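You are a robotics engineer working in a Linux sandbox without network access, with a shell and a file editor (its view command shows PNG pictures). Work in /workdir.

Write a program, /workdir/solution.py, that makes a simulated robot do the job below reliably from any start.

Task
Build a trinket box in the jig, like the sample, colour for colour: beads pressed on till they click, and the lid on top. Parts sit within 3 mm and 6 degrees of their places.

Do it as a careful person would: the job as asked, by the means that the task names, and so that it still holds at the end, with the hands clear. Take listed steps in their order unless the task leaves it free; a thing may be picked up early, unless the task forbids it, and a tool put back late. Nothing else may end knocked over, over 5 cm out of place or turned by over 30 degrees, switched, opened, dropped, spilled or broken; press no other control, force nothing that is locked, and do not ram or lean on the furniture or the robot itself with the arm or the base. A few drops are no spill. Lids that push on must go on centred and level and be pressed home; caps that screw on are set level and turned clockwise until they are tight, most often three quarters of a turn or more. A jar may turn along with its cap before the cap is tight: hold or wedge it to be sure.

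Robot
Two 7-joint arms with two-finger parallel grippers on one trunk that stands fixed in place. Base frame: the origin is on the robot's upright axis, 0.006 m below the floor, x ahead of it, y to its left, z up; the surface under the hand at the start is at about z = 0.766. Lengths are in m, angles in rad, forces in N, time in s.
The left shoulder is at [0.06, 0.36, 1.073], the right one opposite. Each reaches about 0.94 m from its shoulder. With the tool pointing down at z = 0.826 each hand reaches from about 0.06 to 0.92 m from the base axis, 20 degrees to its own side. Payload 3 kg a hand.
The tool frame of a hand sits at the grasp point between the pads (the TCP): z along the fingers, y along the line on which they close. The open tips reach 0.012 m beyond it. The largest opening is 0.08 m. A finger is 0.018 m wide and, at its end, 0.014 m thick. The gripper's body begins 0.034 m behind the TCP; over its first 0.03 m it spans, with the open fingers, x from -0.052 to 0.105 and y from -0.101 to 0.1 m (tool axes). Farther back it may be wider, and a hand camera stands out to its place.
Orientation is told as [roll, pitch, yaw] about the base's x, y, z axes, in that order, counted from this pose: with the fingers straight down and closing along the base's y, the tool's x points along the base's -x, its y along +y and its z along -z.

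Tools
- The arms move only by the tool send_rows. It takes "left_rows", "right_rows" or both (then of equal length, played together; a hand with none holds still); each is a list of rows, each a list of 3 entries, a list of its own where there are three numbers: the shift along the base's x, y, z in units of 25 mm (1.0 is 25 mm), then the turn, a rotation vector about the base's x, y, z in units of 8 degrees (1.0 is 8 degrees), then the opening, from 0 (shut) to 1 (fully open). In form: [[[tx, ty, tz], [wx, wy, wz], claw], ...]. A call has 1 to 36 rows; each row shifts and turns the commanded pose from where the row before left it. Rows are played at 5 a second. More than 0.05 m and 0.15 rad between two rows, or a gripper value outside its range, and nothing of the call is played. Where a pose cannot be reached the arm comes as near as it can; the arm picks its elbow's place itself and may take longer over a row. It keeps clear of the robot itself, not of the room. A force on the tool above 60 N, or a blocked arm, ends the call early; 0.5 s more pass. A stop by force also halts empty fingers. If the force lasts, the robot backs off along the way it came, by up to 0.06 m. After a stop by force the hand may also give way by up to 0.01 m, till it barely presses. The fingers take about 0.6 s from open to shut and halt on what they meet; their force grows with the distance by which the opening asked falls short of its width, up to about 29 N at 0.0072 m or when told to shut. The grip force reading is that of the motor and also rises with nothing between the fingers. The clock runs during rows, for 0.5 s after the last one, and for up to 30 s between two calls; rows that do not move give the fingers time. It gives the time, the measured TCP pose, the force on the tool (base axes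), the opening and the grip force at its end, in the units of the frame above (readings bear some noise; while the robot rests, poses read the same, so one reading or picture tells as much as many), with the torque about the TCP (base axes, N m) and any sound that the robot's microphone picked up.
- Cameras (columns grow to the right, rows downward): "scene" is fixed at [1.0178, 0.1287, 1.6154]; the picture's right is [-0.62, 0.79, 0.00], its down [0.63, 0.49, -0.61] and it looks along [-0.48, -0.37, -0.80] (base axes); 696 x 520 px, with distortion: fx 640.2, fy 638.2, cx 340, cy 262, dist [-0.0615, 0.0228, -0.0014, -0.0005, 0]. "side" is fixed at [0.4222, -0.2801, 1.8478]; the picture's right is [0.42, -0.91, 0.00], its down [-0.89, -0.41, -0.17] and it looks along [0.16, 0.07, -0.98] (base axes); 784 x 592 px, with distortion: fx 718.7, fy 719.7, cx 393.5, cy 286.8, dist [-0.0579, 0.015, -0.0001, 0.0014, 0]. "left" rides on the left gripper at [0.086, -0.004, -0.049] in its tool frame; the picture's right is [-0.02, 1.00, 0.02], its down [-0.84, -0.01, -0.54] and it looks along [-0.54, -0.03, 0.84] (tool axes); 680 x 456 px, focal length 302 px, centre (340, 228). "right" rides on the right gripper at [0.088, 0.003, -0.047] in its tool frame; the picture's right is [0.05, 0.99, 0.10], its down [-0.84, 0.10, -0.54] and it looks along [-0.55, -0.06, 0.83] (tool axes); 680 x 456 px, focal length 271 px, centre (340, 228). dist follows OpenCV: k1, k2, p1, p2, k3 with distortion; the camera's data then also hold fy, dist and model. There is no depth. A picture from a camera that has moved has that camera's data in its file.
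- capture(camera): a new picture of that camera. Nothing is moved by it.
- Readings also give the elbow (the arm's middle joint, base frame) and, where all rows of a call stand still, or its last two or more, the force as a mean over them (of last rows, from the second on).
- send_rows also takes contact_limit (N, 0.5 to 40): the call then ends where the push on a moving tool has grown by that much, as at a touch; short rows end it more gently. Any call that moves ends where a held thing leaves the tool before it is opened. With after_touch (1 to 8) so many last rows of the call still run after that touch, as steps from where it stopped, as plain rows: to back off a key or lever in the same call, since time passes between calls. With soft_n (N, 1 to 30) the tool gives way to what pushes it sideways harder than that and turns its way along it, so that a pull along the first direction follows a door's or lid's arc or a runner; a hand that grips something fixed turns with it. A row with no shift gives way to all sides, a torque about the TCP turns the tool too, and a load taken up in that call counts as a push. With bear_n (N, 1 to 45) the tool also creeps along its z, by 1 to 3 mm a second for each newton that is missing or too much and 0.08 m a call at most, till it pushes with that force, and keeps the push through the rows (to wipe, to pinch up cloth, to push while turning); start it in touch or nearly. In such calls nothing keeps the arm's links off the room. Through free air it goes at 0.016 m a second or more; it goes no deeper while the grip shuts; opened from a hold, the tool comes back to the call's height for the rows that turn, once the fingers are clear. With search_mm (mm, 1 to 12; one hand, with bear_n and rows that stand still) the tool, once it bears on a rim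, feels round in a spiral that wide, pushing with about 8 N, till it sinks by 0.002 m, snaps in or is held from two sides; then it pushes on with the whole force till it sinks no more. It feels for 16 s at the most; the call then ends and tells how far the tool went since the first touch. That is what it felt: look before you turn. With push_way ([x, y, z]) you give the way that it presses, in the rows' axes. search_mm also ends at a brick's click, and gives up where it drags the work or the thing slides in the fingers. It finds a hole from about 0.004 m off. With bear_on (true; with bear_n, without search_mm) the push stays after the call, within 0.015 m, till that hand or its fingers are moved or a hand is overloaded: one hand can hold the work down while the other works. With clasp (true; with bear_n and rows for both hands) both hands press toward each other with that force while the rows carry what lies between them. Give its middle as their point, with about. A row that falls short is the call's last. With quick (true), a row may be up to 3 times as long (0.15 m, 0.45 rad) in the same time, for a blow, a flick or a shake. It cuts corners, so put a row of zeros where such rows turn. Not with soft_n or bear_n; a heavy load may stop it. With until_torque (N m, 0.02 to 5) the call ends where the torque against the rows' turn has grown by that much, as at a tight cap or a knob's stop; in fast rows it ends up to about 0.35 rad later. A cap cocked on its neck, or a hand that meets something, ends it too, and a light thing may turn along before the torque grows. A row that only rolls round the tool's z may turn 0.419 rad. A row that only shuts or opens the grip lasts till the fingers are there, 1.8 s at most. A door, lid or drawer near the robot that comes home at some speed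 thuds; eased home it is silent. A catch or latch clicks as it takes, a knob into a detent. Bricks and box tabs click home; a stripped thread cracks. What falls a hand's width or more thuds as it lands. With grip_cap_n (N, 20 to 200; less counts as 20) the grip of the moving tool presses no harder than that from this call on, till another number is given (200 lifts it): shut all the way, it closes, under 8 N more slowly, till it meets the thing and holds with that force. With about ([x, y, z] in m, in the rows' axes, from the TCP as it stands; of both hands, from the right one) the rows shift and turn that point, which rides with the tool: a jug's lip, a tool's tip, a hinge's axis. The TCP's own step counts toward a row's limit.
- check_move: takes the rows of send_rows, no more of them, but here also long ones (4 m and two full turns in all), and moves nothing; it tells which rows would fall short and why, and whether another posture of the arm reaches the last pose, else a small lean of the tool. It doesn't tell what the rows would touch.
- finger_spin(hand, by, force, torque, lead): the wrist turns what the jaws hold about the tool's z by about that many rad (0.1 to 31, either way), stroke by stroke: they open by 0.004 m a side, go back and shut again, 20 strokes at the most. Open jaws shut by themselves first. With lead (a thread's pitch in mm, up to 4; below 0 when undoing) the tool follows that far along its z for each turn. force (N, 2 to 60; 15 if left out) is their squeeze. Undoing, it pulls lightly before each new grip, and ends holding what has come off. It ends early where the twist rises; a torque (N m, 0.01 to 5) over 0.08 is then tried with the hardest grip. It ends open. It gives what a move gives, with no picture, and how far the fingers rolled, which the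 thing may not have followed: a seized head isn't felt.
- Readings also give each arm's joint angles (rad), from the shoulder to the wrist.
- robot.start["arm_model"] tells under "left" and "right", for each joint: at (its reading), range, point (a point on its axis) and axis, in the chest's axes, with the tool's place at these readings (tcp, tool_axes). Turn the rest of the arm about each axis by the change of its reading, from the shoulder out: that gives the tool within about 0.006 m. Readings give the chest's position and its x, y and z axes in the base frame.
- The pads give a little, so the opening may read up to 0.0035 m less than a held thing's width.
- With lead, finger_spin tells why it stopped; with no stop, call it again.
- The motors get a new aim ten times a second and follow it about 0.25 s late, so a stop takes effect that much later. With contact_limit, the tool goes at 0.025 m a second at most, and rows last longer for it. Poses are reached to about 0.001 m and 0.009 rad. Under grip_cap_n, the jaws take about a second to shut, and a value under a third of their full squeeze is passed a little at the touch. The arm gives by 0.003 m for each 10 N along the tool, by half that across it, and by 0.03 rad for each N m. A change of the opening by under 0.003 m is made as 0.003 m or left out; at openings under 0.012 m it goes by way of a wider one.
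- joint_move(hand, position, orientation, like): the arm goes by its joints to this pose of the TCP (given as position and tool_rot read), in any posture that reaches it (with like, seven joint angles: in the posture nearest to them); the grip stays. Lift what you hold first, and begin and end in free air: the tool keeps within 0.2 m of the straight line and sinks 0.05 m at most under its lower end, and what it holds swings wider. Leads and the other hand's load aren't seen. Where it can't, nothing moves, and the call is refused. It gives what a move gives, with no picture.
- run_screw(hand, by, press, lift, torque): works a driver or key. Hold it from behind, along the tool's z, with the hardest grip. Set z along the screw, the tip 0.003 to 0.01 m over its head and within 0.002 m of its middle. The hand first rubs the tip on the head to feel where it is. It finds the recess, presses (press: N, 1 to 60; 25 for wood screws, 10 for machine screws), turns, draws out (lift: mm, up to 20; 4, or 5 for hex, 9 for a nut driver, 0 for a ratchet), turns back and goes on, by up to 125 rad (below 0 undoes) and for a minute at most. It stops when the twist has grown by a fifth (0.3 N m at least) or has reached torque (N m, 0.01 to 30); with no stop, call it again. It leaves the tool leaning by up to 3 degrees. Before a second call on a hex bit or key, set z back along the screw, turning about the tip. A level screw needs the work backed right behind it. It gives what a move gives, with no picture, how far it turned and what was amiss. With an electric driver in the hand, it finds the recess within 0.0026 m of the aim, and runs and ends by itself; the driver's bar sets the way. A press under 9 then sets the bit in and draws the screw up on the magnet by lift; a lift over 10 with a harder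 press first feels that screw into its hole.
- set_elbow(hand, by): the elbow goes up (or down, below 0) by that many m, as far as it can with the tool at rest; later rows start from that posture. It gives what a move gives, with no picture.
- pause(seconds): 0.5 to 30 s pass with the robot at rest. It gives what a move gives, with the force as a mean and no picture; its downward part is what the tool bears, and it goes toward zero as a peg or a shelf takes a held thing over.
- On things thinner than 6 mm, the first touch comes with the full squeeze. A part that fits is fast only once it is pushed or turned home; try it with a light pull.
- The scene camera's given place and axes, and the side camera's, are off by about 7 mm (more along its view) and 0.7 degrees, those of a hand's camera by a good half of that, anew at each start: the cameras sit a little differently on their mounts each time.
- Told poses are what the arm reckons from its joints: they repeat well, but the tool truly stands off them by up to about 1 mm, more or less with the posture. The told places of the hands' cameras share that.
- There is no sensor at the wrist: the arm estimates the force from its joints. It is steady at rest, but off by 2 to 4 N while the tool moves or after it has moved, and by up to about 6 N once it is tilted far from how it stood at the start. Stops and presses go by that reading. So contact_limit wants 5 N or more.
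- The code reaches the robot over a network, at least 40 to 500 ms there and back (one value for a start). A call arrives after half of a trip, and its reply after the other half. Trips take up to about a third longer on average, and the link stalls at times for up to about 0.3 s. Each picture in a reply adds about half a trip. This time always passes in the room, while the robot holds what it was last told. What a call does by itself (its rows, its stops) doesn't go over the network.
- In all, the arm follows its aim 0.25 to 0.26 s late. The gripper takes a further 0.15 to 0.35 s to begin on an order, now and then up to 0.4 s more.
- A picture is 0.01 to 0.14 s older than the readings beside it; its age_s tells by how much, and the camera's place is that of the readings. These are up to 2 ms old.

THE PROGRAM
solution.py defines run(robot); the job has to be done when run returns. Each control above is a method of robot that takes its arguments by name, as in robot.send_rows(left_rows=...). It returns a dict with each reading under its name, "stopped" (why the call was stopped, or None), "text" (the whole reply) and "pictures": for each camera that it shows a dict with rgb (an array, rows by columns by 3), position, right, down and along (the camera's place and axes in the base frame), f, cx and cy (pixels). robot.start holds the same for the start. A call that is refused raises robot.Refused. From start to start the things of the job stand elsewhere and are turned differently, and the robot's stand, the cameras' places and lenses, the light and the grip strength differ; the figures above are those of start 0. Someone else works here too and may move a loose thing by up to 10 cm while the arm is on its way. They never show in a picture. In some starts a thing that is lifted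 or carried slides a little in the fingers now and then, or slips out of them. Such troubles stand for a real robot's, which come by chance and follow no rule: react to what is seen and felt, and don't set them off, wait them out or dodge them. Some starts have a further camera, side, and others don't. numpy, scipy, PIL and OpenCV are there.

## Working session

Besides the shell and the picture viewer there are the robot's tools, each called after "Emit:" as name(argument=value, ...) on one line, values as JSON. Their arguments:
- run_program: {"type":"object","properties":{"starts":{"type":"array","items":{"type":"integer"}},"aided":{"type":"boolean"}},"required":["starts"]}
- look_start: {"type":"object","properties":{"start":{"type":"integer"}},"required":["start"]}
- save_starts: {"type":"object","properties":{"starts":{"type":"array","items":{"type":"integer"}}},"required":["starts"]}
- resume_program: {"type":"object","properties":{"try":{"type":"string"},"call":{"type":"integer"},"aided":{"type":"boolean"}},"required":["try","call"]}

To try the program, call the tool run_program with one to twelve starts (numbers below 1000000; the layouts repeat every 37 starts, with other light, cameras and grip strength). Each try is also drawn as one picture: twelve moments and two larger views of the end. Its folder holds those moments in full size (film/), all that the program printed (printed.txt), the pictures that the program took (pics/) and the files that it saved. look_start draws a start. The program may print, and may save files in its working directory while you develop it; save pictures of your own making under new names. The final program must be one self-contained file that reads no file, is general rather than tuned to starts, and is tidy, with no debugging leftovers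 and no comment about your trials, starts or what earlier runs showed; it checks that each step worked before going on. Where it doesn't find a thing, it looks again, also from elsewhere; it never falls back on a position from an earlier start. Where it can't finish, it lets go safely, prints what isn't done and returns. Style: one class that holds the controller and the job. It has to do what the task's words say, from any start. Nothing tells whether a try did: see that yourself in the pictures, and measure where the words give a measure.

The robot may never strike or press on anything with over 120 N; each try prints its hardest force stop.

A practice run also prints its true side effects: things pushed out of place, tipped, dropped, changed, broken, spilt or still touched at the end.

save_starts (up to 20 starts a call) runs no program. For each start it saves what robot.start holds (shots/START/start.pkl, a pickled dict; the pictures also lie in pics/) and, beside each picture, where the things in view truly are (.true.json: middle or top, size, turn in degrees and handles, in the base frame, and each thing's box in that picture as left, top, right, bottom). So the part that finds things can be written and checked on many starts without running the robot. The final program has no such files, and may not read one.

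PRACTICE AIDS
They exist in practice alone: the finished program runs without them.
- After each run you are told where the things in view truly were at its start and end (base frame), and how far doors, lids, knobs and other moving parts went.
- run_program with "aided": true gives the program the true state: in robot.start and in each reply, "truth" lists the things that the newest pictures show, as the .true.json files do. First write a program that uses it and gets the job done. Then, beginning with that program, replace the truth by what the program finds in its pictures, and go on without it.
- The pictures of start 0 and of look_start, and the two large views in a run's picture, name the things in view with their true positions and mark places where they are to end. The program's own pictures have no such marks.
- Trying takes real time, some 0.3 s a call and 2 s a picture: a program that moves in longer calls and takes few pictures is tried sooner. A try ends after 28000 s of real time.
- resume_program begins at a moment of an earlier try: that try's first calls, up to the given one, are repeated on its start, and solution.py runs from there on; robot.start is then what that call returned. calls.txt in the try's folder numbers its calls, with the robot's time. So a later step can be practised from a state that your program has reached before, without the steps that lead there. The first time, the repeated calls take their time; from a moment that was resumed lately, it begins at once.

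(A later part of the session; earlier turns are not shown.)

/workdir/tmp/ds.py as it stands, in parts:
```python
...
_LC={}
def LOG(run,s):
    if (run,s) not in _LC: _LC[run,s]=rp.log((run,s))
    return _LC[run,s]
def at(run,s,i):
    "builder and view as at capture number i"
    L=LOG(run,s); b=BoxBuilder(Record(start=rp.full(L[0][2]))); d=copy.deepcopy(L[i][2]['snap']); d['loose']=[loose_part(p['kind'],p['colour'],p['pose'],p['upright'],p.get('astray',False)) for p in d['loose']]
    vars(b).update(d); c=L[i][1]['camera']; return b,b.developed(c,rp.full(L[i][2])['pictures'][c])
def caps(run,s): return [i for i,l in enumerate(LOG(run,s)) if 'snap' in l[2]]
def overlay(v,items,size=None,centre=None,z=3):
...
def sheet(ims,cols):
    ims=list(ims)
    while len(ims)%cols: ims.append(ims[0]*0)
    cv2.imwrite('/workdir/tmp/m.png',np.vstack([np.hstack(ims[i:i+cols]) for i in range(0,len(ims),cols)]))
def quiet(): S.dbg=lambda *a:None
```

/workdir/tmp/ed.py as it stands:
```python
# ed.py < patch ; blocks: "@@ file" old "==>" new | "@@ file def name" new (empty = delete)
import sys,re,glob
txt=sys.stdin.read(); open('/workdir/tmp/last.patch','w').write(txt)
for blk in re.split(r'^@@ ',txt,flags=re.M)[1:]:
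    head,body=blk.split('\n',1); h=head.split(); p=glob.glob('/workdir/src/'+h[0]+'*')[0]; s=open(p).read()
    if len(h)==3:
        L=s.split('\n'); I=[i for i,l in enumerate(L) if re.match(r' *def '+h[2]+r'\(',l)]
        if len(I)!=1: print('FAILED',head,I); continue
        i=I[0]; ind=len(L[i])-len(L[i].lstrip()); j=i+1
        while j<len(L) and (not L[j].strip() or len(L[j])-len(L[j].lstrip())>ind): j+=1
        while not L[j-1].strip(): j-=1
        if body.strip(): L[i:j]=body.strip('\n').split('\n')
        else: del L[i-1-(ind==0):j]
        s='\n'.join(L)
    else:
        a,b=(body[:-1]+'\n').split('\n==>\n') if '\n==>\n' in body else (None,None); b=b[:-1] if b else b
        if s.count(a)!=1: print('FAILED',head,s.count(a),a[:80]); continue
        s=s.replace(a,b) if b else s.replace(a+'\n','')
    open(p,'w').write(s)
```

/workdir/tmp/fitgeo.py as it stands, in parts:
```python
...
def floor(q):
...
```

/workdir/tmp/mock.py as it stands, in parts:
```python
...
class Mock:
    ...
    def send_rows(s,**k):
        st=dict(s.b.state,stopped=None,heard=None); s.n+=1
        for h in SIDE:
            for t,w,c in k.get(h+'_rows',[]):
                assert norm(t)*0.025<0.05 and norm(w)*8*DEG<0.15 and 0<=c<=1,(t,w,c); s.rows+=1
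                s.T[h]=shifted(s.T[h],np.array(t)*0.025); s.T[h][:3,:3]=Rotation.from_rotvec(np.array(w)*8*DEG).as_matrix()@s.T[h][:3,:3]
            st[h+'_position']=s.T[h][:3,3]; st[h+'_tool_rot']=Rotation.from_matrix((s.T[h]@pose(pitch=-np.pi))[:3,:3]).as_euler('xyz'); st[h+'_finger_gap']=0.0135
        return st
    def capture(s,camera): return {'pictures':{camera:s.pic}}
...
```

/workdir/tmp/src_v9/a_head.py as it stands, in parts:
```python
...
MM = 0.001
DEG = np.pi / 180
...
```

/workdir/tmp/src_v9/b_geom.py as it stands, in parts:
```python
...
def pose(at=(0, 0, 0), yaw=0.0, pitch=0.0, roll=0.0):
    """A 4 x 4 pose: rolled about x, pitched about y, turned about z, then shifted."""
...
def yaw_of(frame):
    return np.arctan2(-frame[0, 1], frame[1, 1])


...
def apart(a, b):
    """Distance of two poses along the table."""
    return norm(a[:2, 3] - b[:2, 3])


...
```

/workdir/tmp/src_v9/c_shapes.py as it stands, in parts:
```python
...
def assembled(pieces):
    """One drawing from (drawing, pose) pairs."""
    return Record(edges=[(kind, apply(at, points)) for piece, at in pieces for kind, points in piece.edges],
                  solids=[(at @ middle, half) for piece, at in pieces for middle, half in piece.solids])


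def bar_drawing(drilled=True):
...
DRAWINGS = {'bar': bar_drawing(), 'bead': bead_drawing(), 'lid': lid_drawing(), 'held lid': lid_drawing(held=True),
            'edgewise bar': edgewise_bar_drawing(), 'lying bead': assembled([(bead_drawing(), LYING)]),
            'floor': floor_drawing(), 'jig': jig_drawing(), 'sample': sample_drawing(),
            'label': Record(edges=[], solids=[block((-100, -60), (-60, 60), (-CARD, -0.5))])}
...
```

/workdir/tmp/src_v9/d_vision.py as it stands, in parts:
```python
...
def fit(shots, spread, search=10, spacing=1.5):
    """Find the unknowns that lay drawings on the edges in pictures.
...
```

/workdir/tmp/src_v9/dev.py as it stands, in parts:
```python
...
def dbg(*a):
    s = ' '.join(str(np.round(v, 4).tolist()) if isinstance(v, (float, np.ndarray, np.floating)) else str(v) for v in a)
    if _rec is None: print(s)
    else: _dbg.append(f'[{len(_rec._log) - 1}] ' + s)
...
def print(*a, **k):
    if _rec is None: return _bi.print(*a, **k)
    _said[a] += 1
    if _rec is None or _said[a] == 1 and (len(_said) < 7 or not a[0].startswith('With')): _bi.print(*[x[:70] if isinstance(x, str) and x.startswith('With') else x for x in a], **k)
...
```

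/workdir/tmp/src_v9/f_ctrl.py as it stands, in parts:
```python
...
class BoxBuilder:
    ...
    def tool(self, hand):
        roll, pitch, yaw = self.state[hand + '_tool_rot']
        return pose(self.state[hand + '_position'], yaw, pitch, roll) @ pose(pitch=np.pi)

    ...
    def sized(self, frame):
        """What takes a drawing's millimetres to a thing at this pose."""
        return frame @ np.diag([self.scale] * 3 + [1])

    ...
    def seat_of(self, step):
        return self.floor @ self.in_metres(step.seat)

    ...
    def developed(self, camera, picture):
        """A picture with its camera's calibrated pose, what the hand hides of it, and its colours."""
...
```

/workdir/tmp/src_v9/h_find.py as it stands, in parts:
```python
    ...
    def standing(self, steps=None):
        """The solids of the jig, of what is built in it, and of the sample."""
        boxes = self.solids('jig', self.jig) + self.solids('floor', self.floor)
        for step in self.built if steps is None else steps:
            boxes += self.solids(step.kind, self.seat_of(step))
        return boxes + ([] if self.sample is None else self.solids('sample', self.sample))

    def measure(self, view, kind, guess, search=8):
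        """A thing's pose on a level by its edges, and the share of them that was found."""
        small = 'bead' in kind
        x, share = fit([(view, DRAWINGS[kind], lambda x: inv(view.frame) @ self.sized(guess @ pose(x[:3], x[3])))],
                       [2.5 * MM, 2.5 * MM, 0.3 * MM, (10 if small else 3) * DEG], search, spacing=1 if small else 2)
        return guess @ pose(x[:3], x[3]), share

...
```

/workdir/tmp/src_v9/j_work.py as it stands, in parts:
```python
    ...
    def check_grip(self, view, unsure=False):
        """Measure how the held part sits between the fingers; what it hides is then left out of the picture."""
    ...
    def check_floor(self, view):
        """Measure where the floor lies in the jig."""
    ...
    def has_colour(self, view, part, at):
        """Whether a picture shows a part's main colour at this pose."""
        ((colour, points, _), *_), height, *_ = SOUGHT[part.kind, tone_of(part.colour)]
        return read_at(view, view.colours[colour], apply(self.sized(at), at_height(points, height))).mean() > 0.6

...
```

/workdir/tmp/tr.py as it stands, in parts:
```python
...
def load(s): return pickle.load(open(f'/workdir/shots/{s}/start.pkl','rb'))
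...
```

```bash
cd /workdir && cat tmp/endchk.py; cd tmp; for r in 29 35; do python3 endchk.py $r 2>&1 | tail -12; done; cd ..; for d in runs/029_* runs/035_*; do echo -n "$d: "; grep -a "lowered" $d/dbg.txt | tail -1 | cut -c1-100; done; grep -n "PLAY\|LID_SEAT" -A1 src/c_shapes.py | head -20; cat src/dev.py | head -70
```

```text
# endchk.py run.. : lid offset from the mean of bars/beads by truth; clicks
from ds import *
from ds import _LC
import glob
for r in map(int,sys.argv[1:]):
  for d in sorted(glob.glob(f'/workdir/runs/{r:03d}_start*')):
    s=int(d.split('start')[1]); _LC.clear(); L=LOG(r,s); T=[c[2]['truth'] for c in L if c[2].get('truth')][-1]
    B=np.array([t['centre'] for t in T if 'drilled' in t['name']]); lid=[t for t in T if 'knobbed' in t['name']]
    if not lid or len(B)<8 or np.ptp(B[:,:2],axis=0).max()>0.12: continue
    c=B.mean(0); off=(np.array(lid[0]['centre'])-c)[:2]*1000
    D=open(d+'/dbg.txt').read().split('\n'); pl=[l for l in D if 'lid fit' in l][-1]; i=int([l for l in D if 'lowered' in l][-1][1:].split(']')[0]); h=pl.split()[5]
    print(r,s,off.round(1),'snaps',sum('snap' in str(c[2].get('heard')) for c in L),h[0],pl[pl.index('('):pl.index(')')+1],'yaw',round(L[i][2][h+'_tool_rot'][2]/DEG),[l for l in D if 'seated' in l][-1].split('seated')[1])
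29 152 [0.5 0.4] snaps 4 r (10, 14, 0, 30) yaw 125  0.89 [0.4, 0.0, -0.4] 0.1
29 153 [ 0.  -0.1] snaps 4 r (10, 14, 0, 0) yaw 97  0.85 [0.2, -0.5, -0.3] 0.1
29 154 [0.1 0.5] snaps 4 r (10, 14, 0, 0) yaw 93  0.92 [0.6, 0.1, -0.5] 0.2
29 155 [0.5 1. ] snaps 4 r (10, 14, 0, 60) yaw 153  0.93 [0.7, -0.4, -0.3] 0.1
29 156 [-0.1  0.1] snaps 4 r (10, 14, 0, 30) yaw 121  0.94 [0.6, -0.2, -0.4] -0.1
29 158 [0.1 1.3] snaps 4 r (10, 14, 0, 30) yaw 127  0.92 [0.7, -0.3, -0.5] 0.1
29 160 [0.5 0.1] snaps 4 r (10, 14, 0, 30) yaw 111  0.95 [0.2, -0.8, -0.5] -0.1
29 165 [0.3 0. ] snaps 4 r (25, 14, 0, 90) yaw -174  0.85 [-0.3, -0.3, -0.2] -0.4
29 169 [ 0.4 -0.5] snaps 4 r (10, 14, 0, 30) yaw 117  0.93 [-0.4, -0.9, -0.5] 0.2
35 157 [0. 1.] snaps 4 r (10, 14, 0, 0) yaw 89  0.9 [0.2, -0.2, -0.5] 0.2
35 161 [ 0.7 -0. ] snaps 4 r (10, 14, 0, 30) yaw 117  0.93 [-0.5, -0.5, -0.5] -0.1
35 190 [1.1 1.5] snaps 4 r (10, 14, 0, 0) yaw 96  0.94 [0.8, -1.2, -0.6] -0.2
35 191 [0.6 0.3] snaps 4 r (10, 14, 0, 0) yaw 93  0.9 [0.7, -0.5, -0.9] 0.1
35 195 [0.2 0.5] snaps 4 r (10, 14, 0, 30) yaw 126  0.93 [0.9, -0.4, -0.5] 0.1
35 196 [0.1 0.6] snaps 4 r (10, 14, 0, 60) yaw 150  0.91 [-0.1, 0.2, -0.4] -0.0
35 197 [ 0.1 -1.1] snaps 4 r (10, 14, 0, 30) yaw 114  0.91 [0.5, -0.6, -0.4] -0.1
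35 202 [ 1.  -0.2] snaps 4 r (25, 14, 0, 90) yaw -176  0.91 [-0.8, -0.6, -0.2] -0.2
35 203 [0.9 0.1] snaps 4 r (10, 14, 0, 0) yaw 89  0.93 [0.1, 0.0, -0.4] -0.1
35 204 [-0.5 -0.3] snaps 4 r (10, 14, 0, 30) yaw 117  0.91 [0.4, 0.6, -0.5] 0.2
35 208 [ 0.2 -0.4] snaps 4 r (10, 14, 0, 30) yaw 123  0.91 [-0.3, -0.6, -0.5] 0.1
35 233 [0.6 0.1] snaps 4 r (10, 14, 0, 60) yaw 148  0.94 [0.1, -0.6, -0.4] 0.1
runs/029_start152: [423] lowered -0.6 0.0 [-1.3, -2.2, 1.7] False
runs/029_start153: [404] lowered -0.1 0.0 [0.8, 1.1, 4.7] False
runs/029_start154: [404] lowered -0.2 0.0 [0.2, -1.4, 3.5] False
runs/029_start155: [324] lowered -0.4 0.0 [-0.5, -0.3, 5.0] False
runs/029_start156: [443] lowered -0.4 0.0 [-1.0, -2.5, 2.8] False
runs/029_start157: [679] lowered -1.7 0.0 [-1.3, 0.4, 2.5] False
runs/029_start158: [377] lowered -0.2 0.0 [1.0, 1.2, 2.2] False
runs/029_start159: [154] lowered 0.5 0.0 [-1.2, -0.2, 8.2] False
runs/029_start160: [367] lowered -0.5 0.0 [0.7, -0.2, 4.1] False
runs/029_start161: [165] lowered 0.7 0.0 [-1.4, -0.6, 5.8] False
runs/029_start165: [457] lowered -0.3 0.0 [-1.6, -1.1, 3.5] False
runs/029_start169: [384] lowered 0.3 0.0 [-0.7, -0.6, 2.7] False
runs/035_start157: [416] lowered -0.4 0.0 [-1.5, -0.5, 3.0] False
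runs/035_start161: [406] lowered -0.2 0.0 [-0.1, -0.4, 3.0] False
runs/035_start190: [393] lowered -0.5 0.0 [-0.3, -0.5, 3.4] False
runs/035_start191: [366] lowered -0.3 0.0 [-1.2, -0.8, 4.1] False
runs/035_start195: [434] lowered -0.6 0.0 [-0.3, -1.9, 4.2] False
runs/035_start196: [475] lowered -0.0 0.0 [-1.6, -1.8, 2.6] False
runs/035_start197: [366] lowered -0.6 0.0 [-0.6, -1.3, 4.5] False
runs/035_start202: [414] lowered 0.1 0.0 [1.0, 0.2, 3.6] False
runs/035_start203: [406] lowered -0.4 0.0 [-0.7, -0.7, 6.0] False
runs/035_start204: [404] lowered -0.8 0.0 [0.3, 1.1, 0.1] False
runs/035_start208: [416] lowered -0.1 0.0 [1.3, 0.1, 4.4] False
runs/035_start233: [467] lowered 0.4 0.0 [0.3, -1.5, 2.5] False
79:LID_SEAT = pose((0, 0, WALL_TOP - LID_CLEAT), np.pi / 2)
80-
--
85:    return assembled([(walls, pose()), (lid_drawing(), LID_SEAT)] + [(bead_drawing(), seat) for seat in BEAD_SEATS])
86-


import pickle as _pickle, time as _time
class _Recorder:
    def __init__(s, robot):
        s._r = robot; s.start = robot.start; s.Refused = robot.Refused; s._log = [('start', {}, s._slim(robot.start))]
    def _slim(s, o):
        o = dict(o); o['pictures'] = {c: {k: v for k, v in p.items() if k != 'rgb'} for c, p in o.get('pictures', {}).items()}; return o
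    def __getattr__(s, name):
        def call(**kw):
            o = getattr(s._r, name)(**kw); s._log.append((name, kw, s._slim(o))); return o
        return call
_plain_run = run
def run(robot):
    global _rec
    _rec = _Recorder(robot); t = _time.time(); c = _time.process_time()
    _sys.monitoring.use_tool_id(1, 'cov'); _sys.monitoring.register_callback(1, _sys.monitoring.events.LINE, _on_line); _sys.monitoring.set_events(1, _sys.monitoring.events.LINE)
    try: _plain_run(_rec)
    finally:
        _sys.monitoring.set_events(1, 0)
        _pickle.dump(_rec._log, open('log.pkl', 'wb')); open('dbg.txt', 'w').write('\n'.join(_dbg) + '\n'); open('cover.txt', 'w').write('\n'.join(_cover)); print('real', round(_time.time() - t), 'cpu', round(_time.process_time() - c))
_dbg = []; _rec = None
def dbg(*a):
    s = ' '.join(str(np.round(v, 4).tolist()) if isinstance(v, (float, np.ndarray, np.floating)) else str(v) for v in a)
    if _rec is None: print(s)
    else: _dbg.append(f'[{len(_rec._log) - 1}] ' + s)
import copy as _copy
_plain_look = BoxBuilder.look
def _snap(b):
    d = {k: v for k, v in vars(b).items() if k in ('mount', 'scale', 'table', 'jig', 'floor', 'sample', 'held', 'built', 'steps', 'jig_for', 'claw', 'aim', 'working')}
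    d = _copy.deepcopy(d); d['loose'] = [dict(vars(p)) for p in b.loose]; d['clutter'] = b.clutter
    d['state'] = {k: v for k, v in b.state.items() if k != 'pictures'}
    return d
def _look(b, camera):
    v = _plain_look(b, camera)
    if _rec is not None: _rec._log[-1][2]['snap'] = _snap(b)
    elif hasattr(b.robot, 'L') and isinstance(b.robot.L, list): b.robot.L[b.robot.i][2]['snap'] = _snap(b)
    return v
BoxBuilder.look = _look
import builtins as _bi
_said = Counter()
def print(*a, **k):
    if _rec is None: return _bi.print(*a, **k)
    _said[a] += 1
    if _rec is None or _said[a] == 1 and (len(_said) < 7 or not a[0].startswith('With')): _bi.print(*[x[:70] if isinstance(x, str) and x.startswith('With') else x for x in a], **k)
import sys as _sys, linecache as _lc
_cover = set()
def _on_line(code, n):
    if code.co_filename.endswith('solution.py'): _cover.add(code.co_qualname.split('.<')[0].split('.')[-1] + ':' + _lc.getline(code.co_filename, n).strip())
    return _sys.monitoring.DISABLE
```

```bash
cd /workdir && sed -n 14,26p src/h_find.py; grep -n -A48 "^def fit(" src/d_vision.py; cat tmp/ds.py | head -60; cat runs/036_start31/pics/437_right.json | head -c 700
```

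```text
            boxes += self.solids(step.kind, self.seat_of(step))
        return boxes + ([] if self.sample is None else self.solids('sample', self.sample))

    def measure(self, view, kind, guess, search=8):
        """A thing's pose on a level by its edges, and the share of them that was found."""
        small = 'bead' in kind
        x, share = fit([(view, DRAWINGS[kind], lambda x: inv(view.frame) @ self.sized(guess @ pose(x[:3], x[3])))],
                       [2.5 * MM, 2.5 * MM, 0.3 * MM, (10 if small else 3) * DEG], search, spacing=1 if small else 2)
        return guess @ pose(x[:3], x[3]), share

    def by_holes(self, view, bar, along=25, across=7):
        """A bar's pose, slid to where its holes show best, and how much darker than their rims they are."""
        grid = level_grid([(-HOLE - along - 5, HOLE + along + 6), (-across - 5, across + 6)], BAR_HEIGHT, 1.0)
259:def fit(shots, spread, search=10, spacing=1.5):
260-    """Find the unknowns that lay drawings on the edges in pictures.
261-
262-    A shot is (view, drawing, place), where place(unknowns) takes the drawing into the camera's frame.
263-    The unknowns are expected near zero, within their spread. Edges are first sought `search` pixels wide.
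264-    Gives the unknowns and the share of the drawings' edges that was found.
265-    """
266-    spread = np.asarray(spread, float)
267-    x = np.zeros(len(spread))
268-    if search:
269-        offsets = np.arange(-search, search + 0.1, 0.5)
270-        slope, contrast = edge_profiles(shots, x, spread, offsets, spacing)
271-        if len(slope) < 12:
272-            return x, 0.0
273-        x = search_step(slope, contrast, offsets) * spread
274-    offsets = np.arange(-5, 5.1, 0.5)
275-    for reach in (3, 2, 1.5, 1.5):
276-        slope, contrast = edge_profiles(shots, x, spread, offsets, spacing)
277-        if len(slope) < 12:
278-            return x, 0.0
279-        before, here, after = contrast[:, :-2], contrast[:, 1:-1], contrast[:, 2:]
280-        merit = here * (here >= before) * (here > after) * np.exp(-(offsets[1:-1] / reach) ** 2)
281-        pick = np.arange(len(slope)), merit.argmax(1)
282-        bend = np.minimum(before[pick] - 2 * here[pick] + after[pick], -1e-9)
283-        found = offsets[1:-1][pick[1]] + 0.25 * np.clip((before[pick] - after[pick]) / bend, -1, 1)
284-        step = np.zeros(len(x))
285-        for _ in range(6):
286-            weight = 0.5 * edginess(here[pick]) / (1 + ((slope @ step - found) * 2 / reach) ** 2) ** 2
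287-            step = np.linalg.solve(slope.T @ (slope * weight[:, None]) + np.eye(len(x)),
288-                                   slope.T @ (weight * found) - x / spread)
289-        x = x + step * spread
290-    return x, float(np.mean(edginess(here[pick]) * (abs(slope @ step - found) < 1)))
import sys,time,pickle; sys.path.insert(0,'/workdir'); sys.path.insert(0,'/workdir/tmp')
import tr, rp; import solution as S; from solution import *
cv2.setNumThreads(1)
np.set_printoptions(precision=2,suppress=True,linewidth=200)
ALL=(0,1,3,4,6,8,10,11,12,13,17,19)
def ds(s):
    r=rp.Replay((6,s)); b=BoxBuilder(r); cal=pickle.load(open(f'/workdir/tmp/cal{s}.pkl','rb'))
    for h in SIDE: b.mount[h]=cal[h][0]
    _,b.jig,b.scale=cal['right']; b.floor=b.jig; b.table=b.jig[2,3]
    caps=[(k['camera'],rp.full(o)['pictures'][k['camera']]) for n,k,o in r.L if n=='capture']
    V=[b.developed(c,p) for c,p in caps]
    return b,V
import copy,os
_LC={}
def LOG(run,s):
    if (run,s) not in _LC: _LC[run,s]=rp.log((run,s))
    return _LC[run,s]
def at(run,s,i):
    "builder and view as at capture number i"
    L=LOG(run,s); b=BoxBuilder(Record(start=rp.full(L[0][2]))); d=copy.deepcopy(L[i][2]['snap']); d['loose']=[loose_part(p['kind'],p['colour'],p['pose'],p['upright'],p.get('astray',False)) for p in d['loose']]
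    vars(b).update(d); c=L[i][1]['camera']; return b,b.developed(c,rp.full(L[i][2])['pictures'][c])
def caps(run,s): return [i for i,l in enumerate(LOG(run,s)) if 'snap' in l[2]]
def overlay(v,items,size=None,centre=None,z=3):
    "items: (drawing, drawing->world)"
    im=cv2.resize(np.clip(v.rgb[:,:,::-1],0,255).astype(np.uint8),None,fx=z,fy=z,interpolation=cv2.INTER_CUBIC); A=[]
    for (d,T),col in zip(items,[(255,0,0),(0,0,255),(0,255,255)]*9):
        P,_=visible_edges(v,d,inv(v.frame)@T,1.5); uv=project(v,apply(T,P)); A.append(uv)
        for u in uv: cv2.circle(im,tuple(((u+0.5)*z-0.5).round().astype(int).tolist()),1,col,-1)
    if size:
        c=(np.vstack(A).mean(0) if centre is None else np.array(centre))*z; im=cv2.getRectSubPix(im,(int(size[0]*z),int(size[1]*z)),tuple(map(float,c)))
    return im
def sheet(ims,cols):
    ims=list(ims)
    while len(ims)%cols: ims.append(ims[0]*0)
    cv2.imwrite('/workdir/tmp/m.png',np.vstack([np.hstack(ims[i:i+cols]) for i in range(0,len(ims),cols)]))
def quiet(): S.dbg=lambda *a:None
{"position": [0.7307, -0.2218, 0.9927], "right": [-0.9991, 0.0143, -0.041], "down": [0.0005, 0.9474, 0.3202], "along": [0.0434, 0.3198, -0.9465], "f": 244.3, "cx": 340.0, "cy": 228.0, "age_s": 0.025}
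```

```bash
cd /workdir && grep -n "GRIP_WIDTH =\|^PLAY" -A2 src/*.py | head -12; cat > solution.py <<'E'
import numpy as np
def run(robot):
    def show(tag, st):
        c = robot.capture(camera='right')
        T = c.get('truth') or []
        print(tag, np.round(st['right_position'], 4), np.round(st['right_tool_rot'], 3), st['right_ft_force'], st['right_finger_gap'], st['stopped'])
        for t in T:
            if 'lid' in t['name'] or (tag == 'lowered' and 'bead' in t['name']):
                print('   ', {k: v for k, v in t.items() if k != 'box'})
    show('lowered', robot.start)
    claw = (0.0172 * 0.95 + 0.005) / 0.08
    show('opened', robot.send_rows(right_rows=[[[0, 0, 0], [0, 0, 0], claw]] * 3))
    for k in range(3):
        show('up', robot.send_rows(right_rows=[[[0, 0, 0.3], [0, 0, 0], claw]]))
    show('up', robot.send_rows(right_rows=[[[0, 0, 0.6], [0, 0, 0], claw]] * 3))
E
```

```text
src/e_arm.py:153:GRIP_WIDTH = {'bar': BAR_WIDTH, 'bead': 2 * BEAD_RADIUS, 'lid': 2 * KNOB_RADIUS}
src/e_arm.py-154-# Yaws and rolls of the hand against a part that the closing fingers set right.
src/e_arm.py-155-SKEWS = {'bar': [(0, 0), (-15, 0), (15, 0), (0, -16), (0, 16), (-30, 0), (30, 0), (-45, 0), (45, 0)],
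--
src/e_arm.py:159:PLAY = {kind: np.multiply(play, [MM] * 3 + [DEG] * 3)
src/e_arm.py-160-        for kind, play in {'bar': (1.5, 0.6, 1.2, 0.4, 2.5, 0.4), 'bead': (1.2, 0.6, 0.4, 0.01, 0.01, 0.01),
src/e_arm.py-161-                           'lid': (1.5, 0.6, 1.2, 3, 2, 2)}.items()}
```

Emit:
resume_program(try="036_start31", call=387, aided=true)

```text
start 31: the program ran to its end; ended at 878 s after 11 calls; force stops 0; side effects: none; picture: runs/037_start31/film.png
truly, at the start (base frame, m): purple drilled bar middle [0.729, 0.051, 0.772], turned -3.0 degrees; purple drilled bar middle [0.759, -0.351, 0.772], turned 161.0 degrees; plain drilled bar middle [0.768, -0.108, 0.772], turned 177.0 degrees; plain drilled bar middle [0.746, -0.035, 0.772], turned 6.0 degrees; green drilled bar middle [0.776, -0.314, 0.772], turned 165.0 degrees; green drilled bar middle [0.761, 0.01, 0.772], turned 13.0 degrees; pink drilled bar middle [0.617, -0.235, 0.772], turned 20.0 degrees; pink drilled bar middle [0.727, -0.481, 0.772], turned -12.0 degrees; knobbed stick lid middle [0.628, -0.403, 0.781], turned -166.0 degrees; corner bead middle [0.645, -0.049, 0.774], turned -98.0 degrees; corner bead middle [0.583, -0.122, 0.774], turned -66.0 degrees; corner bead middle [0.613, 0.02, 0.774], turned -84.0 degrees; corner bead middle [0.595, -0.286, 0.774], turned 93.0 degrees; sample trinket box middle [0.699, 0.152, 0.812], turned -81.0 degrees; dowelled stick floor middle [0.738, -0.196, 0.802], turned -91.0 degrees
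truly, at the end (base frame, m): purple drilled bar middle [0.692, -0.195, 0.789], turned -92.0 degrees; purple drilled bar middle [0.783, -0.198, 0.789], turned 88.0 degrees; plain drilled bar middle [0.739, -0.151, 0.8], turned -2.0 degrees; plain drilled bar middle [0.736, -0.242, 0.8], turned -2.0 degrees; green drilled bar middle [0.783, -0.198, 0.812], turned 88.0 degrees; green drilled bar middle [0.692, -0.196, 0.812], turned -92.0 degrees; pink drilled bar middle [0.736, -0.242, 0.823], turned -2.0 degrees; pink drilled bar middle [0.738, -0.151, 0.823], turned 178.0 degrees; knobbed stick lid middle [0.737, -0.198, 0.841], turned -94.0 degrees; corner bead middle [0.784, -0.152, 0.838], turned 79.0 degrees; corner bead middle [0.693, -0.15, 0.838], turned 156.0 degrees; corner bead middle [0.691, -0.241, 0.838], turned 96.0 degrees; corner bead middle [0.782, -0.243, 0.838], turned -74.0 degrees; dowelled stick floor middle [0.737, -0.196, 0.802], turned -92.0 degrees; pen stand with a star middle [0.913, -0.179, 0.806], turned -74.0 degrees; braided stick pot middle [1.034, -0.099, 0.89], turned -100.0 degrees
lowered [ 0.7373 -0.1979  0.8544] [-0.005  0.176  1.552] [-2.5, 0.1, 5.9] 0.0156 None
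    {'name': 'knobbed stick lid', 'centre': [0.737, -0.197, 0.841], 'size': [0.108, 0.07, 0.028], 'yaw': -94.0, 'tilt': 3, 'foot_top_z': [0.824, 0.858]}
    {'name': 'corner bead', 'centre': [0.784, -0.152, 0.838], 'size': [0.017, 0.017, 0.016], 'yaw': 79.0, 'tilt': 0, 'foot_top_z': [0.83, 0.846]}
    {'name': 'corner bead', 'centre': [0.693, -0.15, 0.838], 'size': [0.017, 0.017, 0.016], 'yaw': 157.0, 'tilt': 0, 'foot_top_z': [0.83, 0.846]}
    {'name': 'corner bead', 'centre': [0.691, -0.241, 0.838], 'size': [0.017, 0.017, 0.016], 'yaw': 96.0, 'tilt': 0, 'foot_top_z': [0.83, 0.846]}
    {'name': 'corner bead', 'centre': [0.782, -0.243, 0.838], 'size': [0.017, 0.017, 0.016], 'yaw': -74.0, 'tilt': 0, 'foot_top_z': [0.83, 0.846]}
opened [ 0.7373 -0.1979  0.8545] [-0.005  0.178  1.55 ] [-0.7, 0.3, 0.3] 0.0216 None
    {'name': 'knobbed stick lid', 'centre': [0.737, -0.198, 0.841], 'size': [0.108, 0.07, 0.028], 'yaw': -94.0, 'tilt': 3, 'foot_top_z': [0.824, 0.858]}
up [ 0.7366 -0.1975  0.8581] [-0.005  0.178  1.552] [1.5, -0.7, -0.6] 0.0216 None
    {'name': 'knobbed stick lid', 'centre': [0.737, -0.198, 0.841], 'size': [0.108, 0.07, 0.028], 'yaw': -94.0, 'tilt': 3, 'foot_top_z': [0.824, 0.858]}
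up [ 0.7365 -0.1978  0.8652] [-0.005  0.178  1.552] [0.7, -1.2, -0.1] 0.0216 None
    {'name': 'knobbed stick lid', 'centre': [0.737, -0.198, 0.841], 'size': [0.108, 0.07, 0.028], 'yaw': -94.0, 'tilt': 3, 'foot_top_z': [0.824, 0.858]}
up [ 0.7366 -0.1977  0.8734] [-0.006  0.178  1.55 ] [0.0, -0.5, -1.6] 0.0216 None
    {'name': 'knobbed stick lid', 'centre': [0.737, -0.198, 0.841], 'size': [0.108, 0.07, 0.028], 'yaw': -94.0, 'tilt': 3, 'foot_top_z': [0.824, 0.858]}
up [ 0.7365 -0.1973  0.9175] [-0.006  0.178  1.551] [1.6, -1.9, 0.4] 0.0216 None
    {'name': 'knobbed stick lid', 'centre': [0.737, -0.198, 0.841], 'size': [0.108, 0.07, 0.028], 'yaw': -94.0, 'tilt': 3, 'foot_top_z': [0.824, 0.858]}
```

```bash
cd /workdir && ./build.sh src/dev.py >/dev/null; cd tmp && cat > lidtilt.py <<'E'
from ds import *
from ds import _LC
import glob,json
from PIL import Image
quiet()
def tilt(b,v,seat):
    x,share=fit([(v,DRAWINGS['lid'],lambda x: inv(v.frame)@b.sized(seat@pose(x[:3],x[3],x[4])))],[2.5*MM,2.5*MM,2*MM,3*DEG,3*DEG],6,spacing=2)
    return round(share,2),x[:3]*1000,x[3:]/DEG
for r in map(int,sys.argv[1:]):
  for d in sorted(glob.glob(f'/workdir/runs/{r:03d}_start*')):
    s=int(d.split('start')[1]); _LC.clear(); i=caps(r,s)[-1]; b,v=at(r,s,i)
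    if len(b.built)<12: continue
    b.check_floor(v); v.in_front+=[(inv(v.frame)@f,h) for f,h in b.standing()]
    seat=b.seat_of(b.steps[-1]); print(r,s,*tilt(b,v,seat))
# failed case with the told mount
j=json.load(open('/workdir/runs/036_start31/pics/437_right.json')); j['rgb']=np.array(Image.open('/workdir/runs/036_start31/pics/437_right.png').convert('RGB'))
b.mount=dict(b.told_mount); b.scale=0.948*MM; b.table=0.766; b.floor=b.jig=pose((0.7375,-0.1965,0.766),-2*DEG); b.working='right'
v=b.developed('right',j)
dr=assembled([(DRAWINGS['floor'],pose())]+[(bar_drawing(drilled=False) if s.kind=='bar' else DRAWINGS[s.kind],s.seat) for s in b.built[:12]])
for k in range(3):
    g=b.floor; x,sh=fit([(v,dr,lambda x: inv(v.frame)@b.sized(g@pose(x[:3],*x[3:])))],[3*MM,3*MM,3*MM,1*DEG,.5*DEG,.5*DEG],14); b.floor=g@pose(x[:3],*x[3:]); print(sh,x*1000)
b.built=b.built[:12]; v.in_front+=[(inv(v.frame)@f,h) for f,h in b.standing()]
seat=b.seat_of(b.steps[-1]); print(*tilt(b,v,seat)); a,sh=b.measure(v,'lid',seat,6); print(sh,(inv(seat)@a)[:3,3]*1000,yaw_of(inv(seat)@a)/DEG)
E
python3 lidtilt.py 29 35
```

```text
29 152 0.89 [ 0.37  0.01 -0.78] [ 0.11 -0.32]
29 153 0.83 [ 0.17 -0.49 -0.51] [ 0.06 -0.19]
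29 154 0.92 [ 0.6   0.06 -0.98] [ 0.19 -0.5 ]
29 155 0.93 [ 0.78 -0.38 -0.65] [ 0.02 -0.28]
29 156 0.92 [ 0.59 -0.09 -0.94] [-0.13 -0.39]
29 157 0.92 [-0.47 -0.65 -1.88] [-0.33  3.32]
29 158 0.91 [ 0.77 -0.19 -1.09] [ 0.09 -0.02]
29 160 0.94 [ 0.22 -0.8  -1.14] [-0.14 -0.36]
29 165 0.85 [-0.32 -0.32 -0.37] [-0.37  0.03]
29 169 0.93 [-0.37 -0.9  -1.  ] [ 0.16 -0.4 ]
35 157 0.9 [ 0.13 -0.21 -1.05] [ 0.18 -0.2 ]
35 161 0.93 [-0.45 -0.41 -1.05] [-0.09 -0.03]
35 190 0.95 [ 0.89 -1.23 -1.15] [-0.22 -0.23]
35 191 0.92 [ 0.65 -0.51 -1.56] [ 0.01 -0.24]
35 195 0.93 [ 0.95 -0.38 -1.08] [ 0.03 -0.24]
35 196 0.91 [-0.11  0.28 -0.83] [-0.12 -0.21]
35 197 0.91 [ 0.55 -0.62 -0.97] [-0.14 -0.23]
35 202 0.9 [-0.82 -0.57 -0.37] [-0.13  0.18]
35 203 0.93 [ 0.11  0.01 -0.88] [-0.09 -0.35]
35 204 0.91 [ 0.39  0.62 -0.94] [ 0.23 -0.2 ]
35 208 0.9 [-0.26 -0.61 -0.95] [ 0.12 -0.27]
35 233 0.93 [ 0.19 -0.55 -0.94] [0.11 0.61]
0.3393656830033252 [ 0.82 -0.91 -7.23  8.73 -2.5   1.21]
0.3405775760908963 [ 0.04  0.03 -0.11 -0.12 -1.24  0.5 ]
0.3383773695668622 [ 0.02  0.02 -0.    0.04 -0.6   0.45]
0.86 [-1.69 -0.19  1.59] [-2.44  1.73]
0.8202161341197268 [-1.9  -0.29  0.35] -2.226763963241041
```

```bash
cd /workdir && python3 tmp/ed.py <<'E'
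@@ j_
            if outlined and apart(at, seat) < 2.6 * MM and self.has_colour(view, step, seat):
                return True
        return False
==>
            if (outlined and apart(at, seat) < 2.6 * MM and self.has_colour(view, step, seat)
                    and (step.kind != 'lid' or self.is_level(view, at))):
                return True
        return False

    def is_level(self, view, lid):
        """Whether a picture shows the lid level, rather than with one cleat on a wall."""
        x, _ = fit([(view, DRAWINGS['lid'], lambda x: inv(view.frame) @ self.sized(lid @ pose(x[:3], *x[3:])))],
                   [2.5 * MM, 2.5 * MM, 2 * MM, 3 * DEG, 3 * DEG], search=6, spacing=2)
        dbg('level', (x[:3] * 1000).round(1), (x[3:] / DEG).round(1))
        return abs(x[4]) < 1.6 * DEG
E
./build.sh src/dev.py
```

```text
(no output)
```

Emit:
run_program(starts=[31], aided=true)

```text
start 31: the program ran to its end; ended at 1024 s after 448 calls; force stops 0; side effects: none; picture: runs/038_start31/film.png
truly, at the start (base frame, m): purple drilled bar middle [0.729, 0.051, 0.772], turned -3.0 degrees; purple drilled bar middle [0.759, -0.351, 0.772], turned 161.0 degrees; plain drilled bar middle [0.768, -0.108, 0.772], turned 177.0 degrees; plain drilled bar middle [0.746, -0.035, 0.772], turned 6.0 degrees; green drilled bar middle [0.776, -0.314, 0.772], turned 165.0 degrees; green drilled bar middle [0.761, 0.01, 0.772], turned 13.0 degrees; pink drilled bar middle [0.617, -0.235, 0.772], turned 20.0 degrees; pink drilled bar middle [0.727, -0.481, 0.772], turned -12.0 degrees; knobbed stick lid middle [0.628, -0.403, 0.781], turned -166.0 degrees; corner bead middle [0.645, -0.049, 0.774], turned -98.0 degrees; corner bead middle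 [0.583, -0.122, 0.774], turned -66.0 degrees; corner bead middle [0.613, 0.02, 0.774], turned -84.0 degrees; corner bead middle [0.595, -0.286, 0.774], turned 93.0 degrees; sample trinket box middle [0.699, 0.152, 0.812], turned -81.0 degrees; dowelled stick floor middle [0.738, -0.196, 0.802], turned -91.0 degrees
truly, at the end (base frame, m): purple drilled bar middle [0.692, -0.197, 0.789], turned -91.0 degrees; purple drilled bar middle [0.783, -0.197, 0.789], turned 90.0 degrees; plain drilled bar middle [0.738, -0.152, 0.8], turned -1.0 degrees; plain drilled bar middle [0.737, -0.242, 0.8], turned 0.0 degrees; green drilled bar middle [0.783, -0.197, 0.812], turned 89.0 degrees; green drilled bar middle [0.692, -0.197, 0.812], turned -91.0 degrees; pink drilled bar middle [0.737, -0.243, 0.823], turned 0.0 degrees; pink drilled bar middle [0.738, -0.152, 0.823], turned 179.0 degrees; knobbed stick lid middle [0.738, -0.197, 0.838], turned -91.0 degrees; corner bead middle [0.783, -0.152, 0.838], turned 70.0 degrees; corner bead middle [0.693, -0.151, 0.838], turned 83.0 degrees; corner bead middle [0.692, -0.242, 0.838], turned 96.0 degrees; corner bead middle [0.783, -0.243, 0.838], turned 34.0 degrees; cotton rag middle [0.717, 0.392, 0.767], its own corners [[0.56, 0.513, 0.768], [0.591, 0.254, 0.769], [0.855, 0.279, 0.767], [0.825, 0.537, 0.769]], 100% lying open
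With the bead: the right arm was stopped: stopped in row 18 (right han
All parts are in their places.
real 1200 cpu 149
```

```bash
cd /workdir && grep -a "MISHAP" runs/038_start31/dbg.txt | cut -c1-250; awk '/lid fit/{f=1} f' runs/038_start31/dbg.txt | cut -c1-150; cd tmp; cat > lid31.py <<'E'
from ds import *
import json
from PIL import Image
i=caps(38,31)[-1]; b,v=at(38,31,i)
def pic(n):
    j=json.load(open(f'/workdir/runs/036_start31/pics/{n}_right.json')); j['rgb']=np.array(Image.open(f'/workdir/runs/036_start31/pics/{n}_right.png').convert('RGB')); return b.developed('right',j)
b.built=b.built[:12]; b.floor=b.floor@pose(yaw=-1.3*DEG)
v=pic(437); b.check_floor(v); b.check_floor(v); v.in_front+=[(inv(v.frame)@f,h) for f,h in b.standing()]
seat=b.seat_of(b.steps[-1]); a,sh=b.measure(v,'lid',seat,6); print(sh,(inv(seat)@a)[:3,3]*1000,yaw_of(inv(seat)@a)/DEG); print(b.is_level(v,a))
fl=b.floor
C=caps(38,31); j=[c for c in C if LOG(38,31)[c][2]['snap']['held'] and LOG(38,31)[c][2]['snap']['held'].kind=='lid'][0]
b,_=at(38,31,j); b.floor=fl; ims=[]
for n in (425,427,429,432):
    v=pic(n); b.check_grip(v,unsure=n==425)
    if n>425:
        b.check_floor(v); r=inv(b.seat_of(b.steps[-1]))@v.tool@b.held.pose; print('  rel',r[:3,3]*1000,Rotation.from_matrix(r[:3,:3]).as_rotvec()/DEG)
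    v=pic(n); ims.append(overlay(v,[(DRAWINGS['held lid'],b.sized(v.tool@b.held.pose))],(260,240),(355,300),3))
sheet(ims,2)
E
python3 lid31.py
```

```text
[267] MISHAP the right arm was stopped: stopped in row 18 (right hand): the held thing left the tool; the commanded pose is now the measured one
[426] plan 12 lid fit right (10, 14, 0, 0) 0.0 [0.6276, -0.4036] True False False
[431] gap 0.0156 tool err [0.3925, 0.0242, -0.6077]
[433] in hand 0.84 [0.12, 0.14, -2.43] [-0.17, -0.28, -0.13]
[435] in hand 0.79 [-0.28, -0.12, 0.36] [0.21, 0.17, 0.25]
[435] floor 0.61 [0.81, -0.08, -0.37] 0.11
[437] in hand 0.82 [-0.15, 0.15, 0.11] [0.1, 0.01, -0.15]
[437] floor 0.78 [0.08, -0.01, -0.31] -0.05
[437] hover off [0.0, -0.18, 0.01]
[440] in hand 0.81 [0.11, -0.1, -0.19] [-0.19, -0.16, 0.01]
[440] entered 0.2 [1.4, -0.5, -0.1] False
[441] lowered -1.2 0.0 [1.3, -1.6, 1.5] False
[445] floor 0.32 [-0.18, 0.51, -0.48] 0.04
[445] seated 0.92 [0.9, 0.1, -0.4] 0.0
[445] level [0.0, -0.0, -0.6] [0.0, -0.2]
[447] unwound None [-0.082, -0.681, -0.101, 2.787, -0.075, 1.035, -0.12]
floor 0.34 [-0.51, 0.86, -0.16] 0.15
floor 0.34 [-0.51, 0.86, -0.16] 0.15
0.8215627900044984 [-0.99  0.29  0.36] -2.1302091124916696
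level [0.2, 0.1, 1.2] [-0.2, 1.6]
False
in hand 0.87 [0.19, 0.16, -3.11] [-0.1, -0.21, -0.49]
in hand 0.79 [-0.24, -0.12, 0.29] [0.06, 0.1, 0.13]
floor 0.69 [-0.65, 0.23, -0.27] 0.6
  rel [-0.42 -0.06 36.29] [0.03 0.01 0.03]
in hand 0.82 [0.01, 0.09, -0.05] [0.16, -0.05, -0.03]
floor 0.67 [-0.34, 0.1, -0.33] 0.13
  rel [ 0.09  0.04 24.9 ] [ 0.19 -0.05 -0.1 ]
in hand 0.83 [-0.11, -0.01, -0.36] [-0.26, -0.05, -2.9]
floor 0.69 [0.4, 0.08, -0.57] -0.13
  rel [ 0.11  0.24 12.67] [-0.07 -0.1  -2.87]
```

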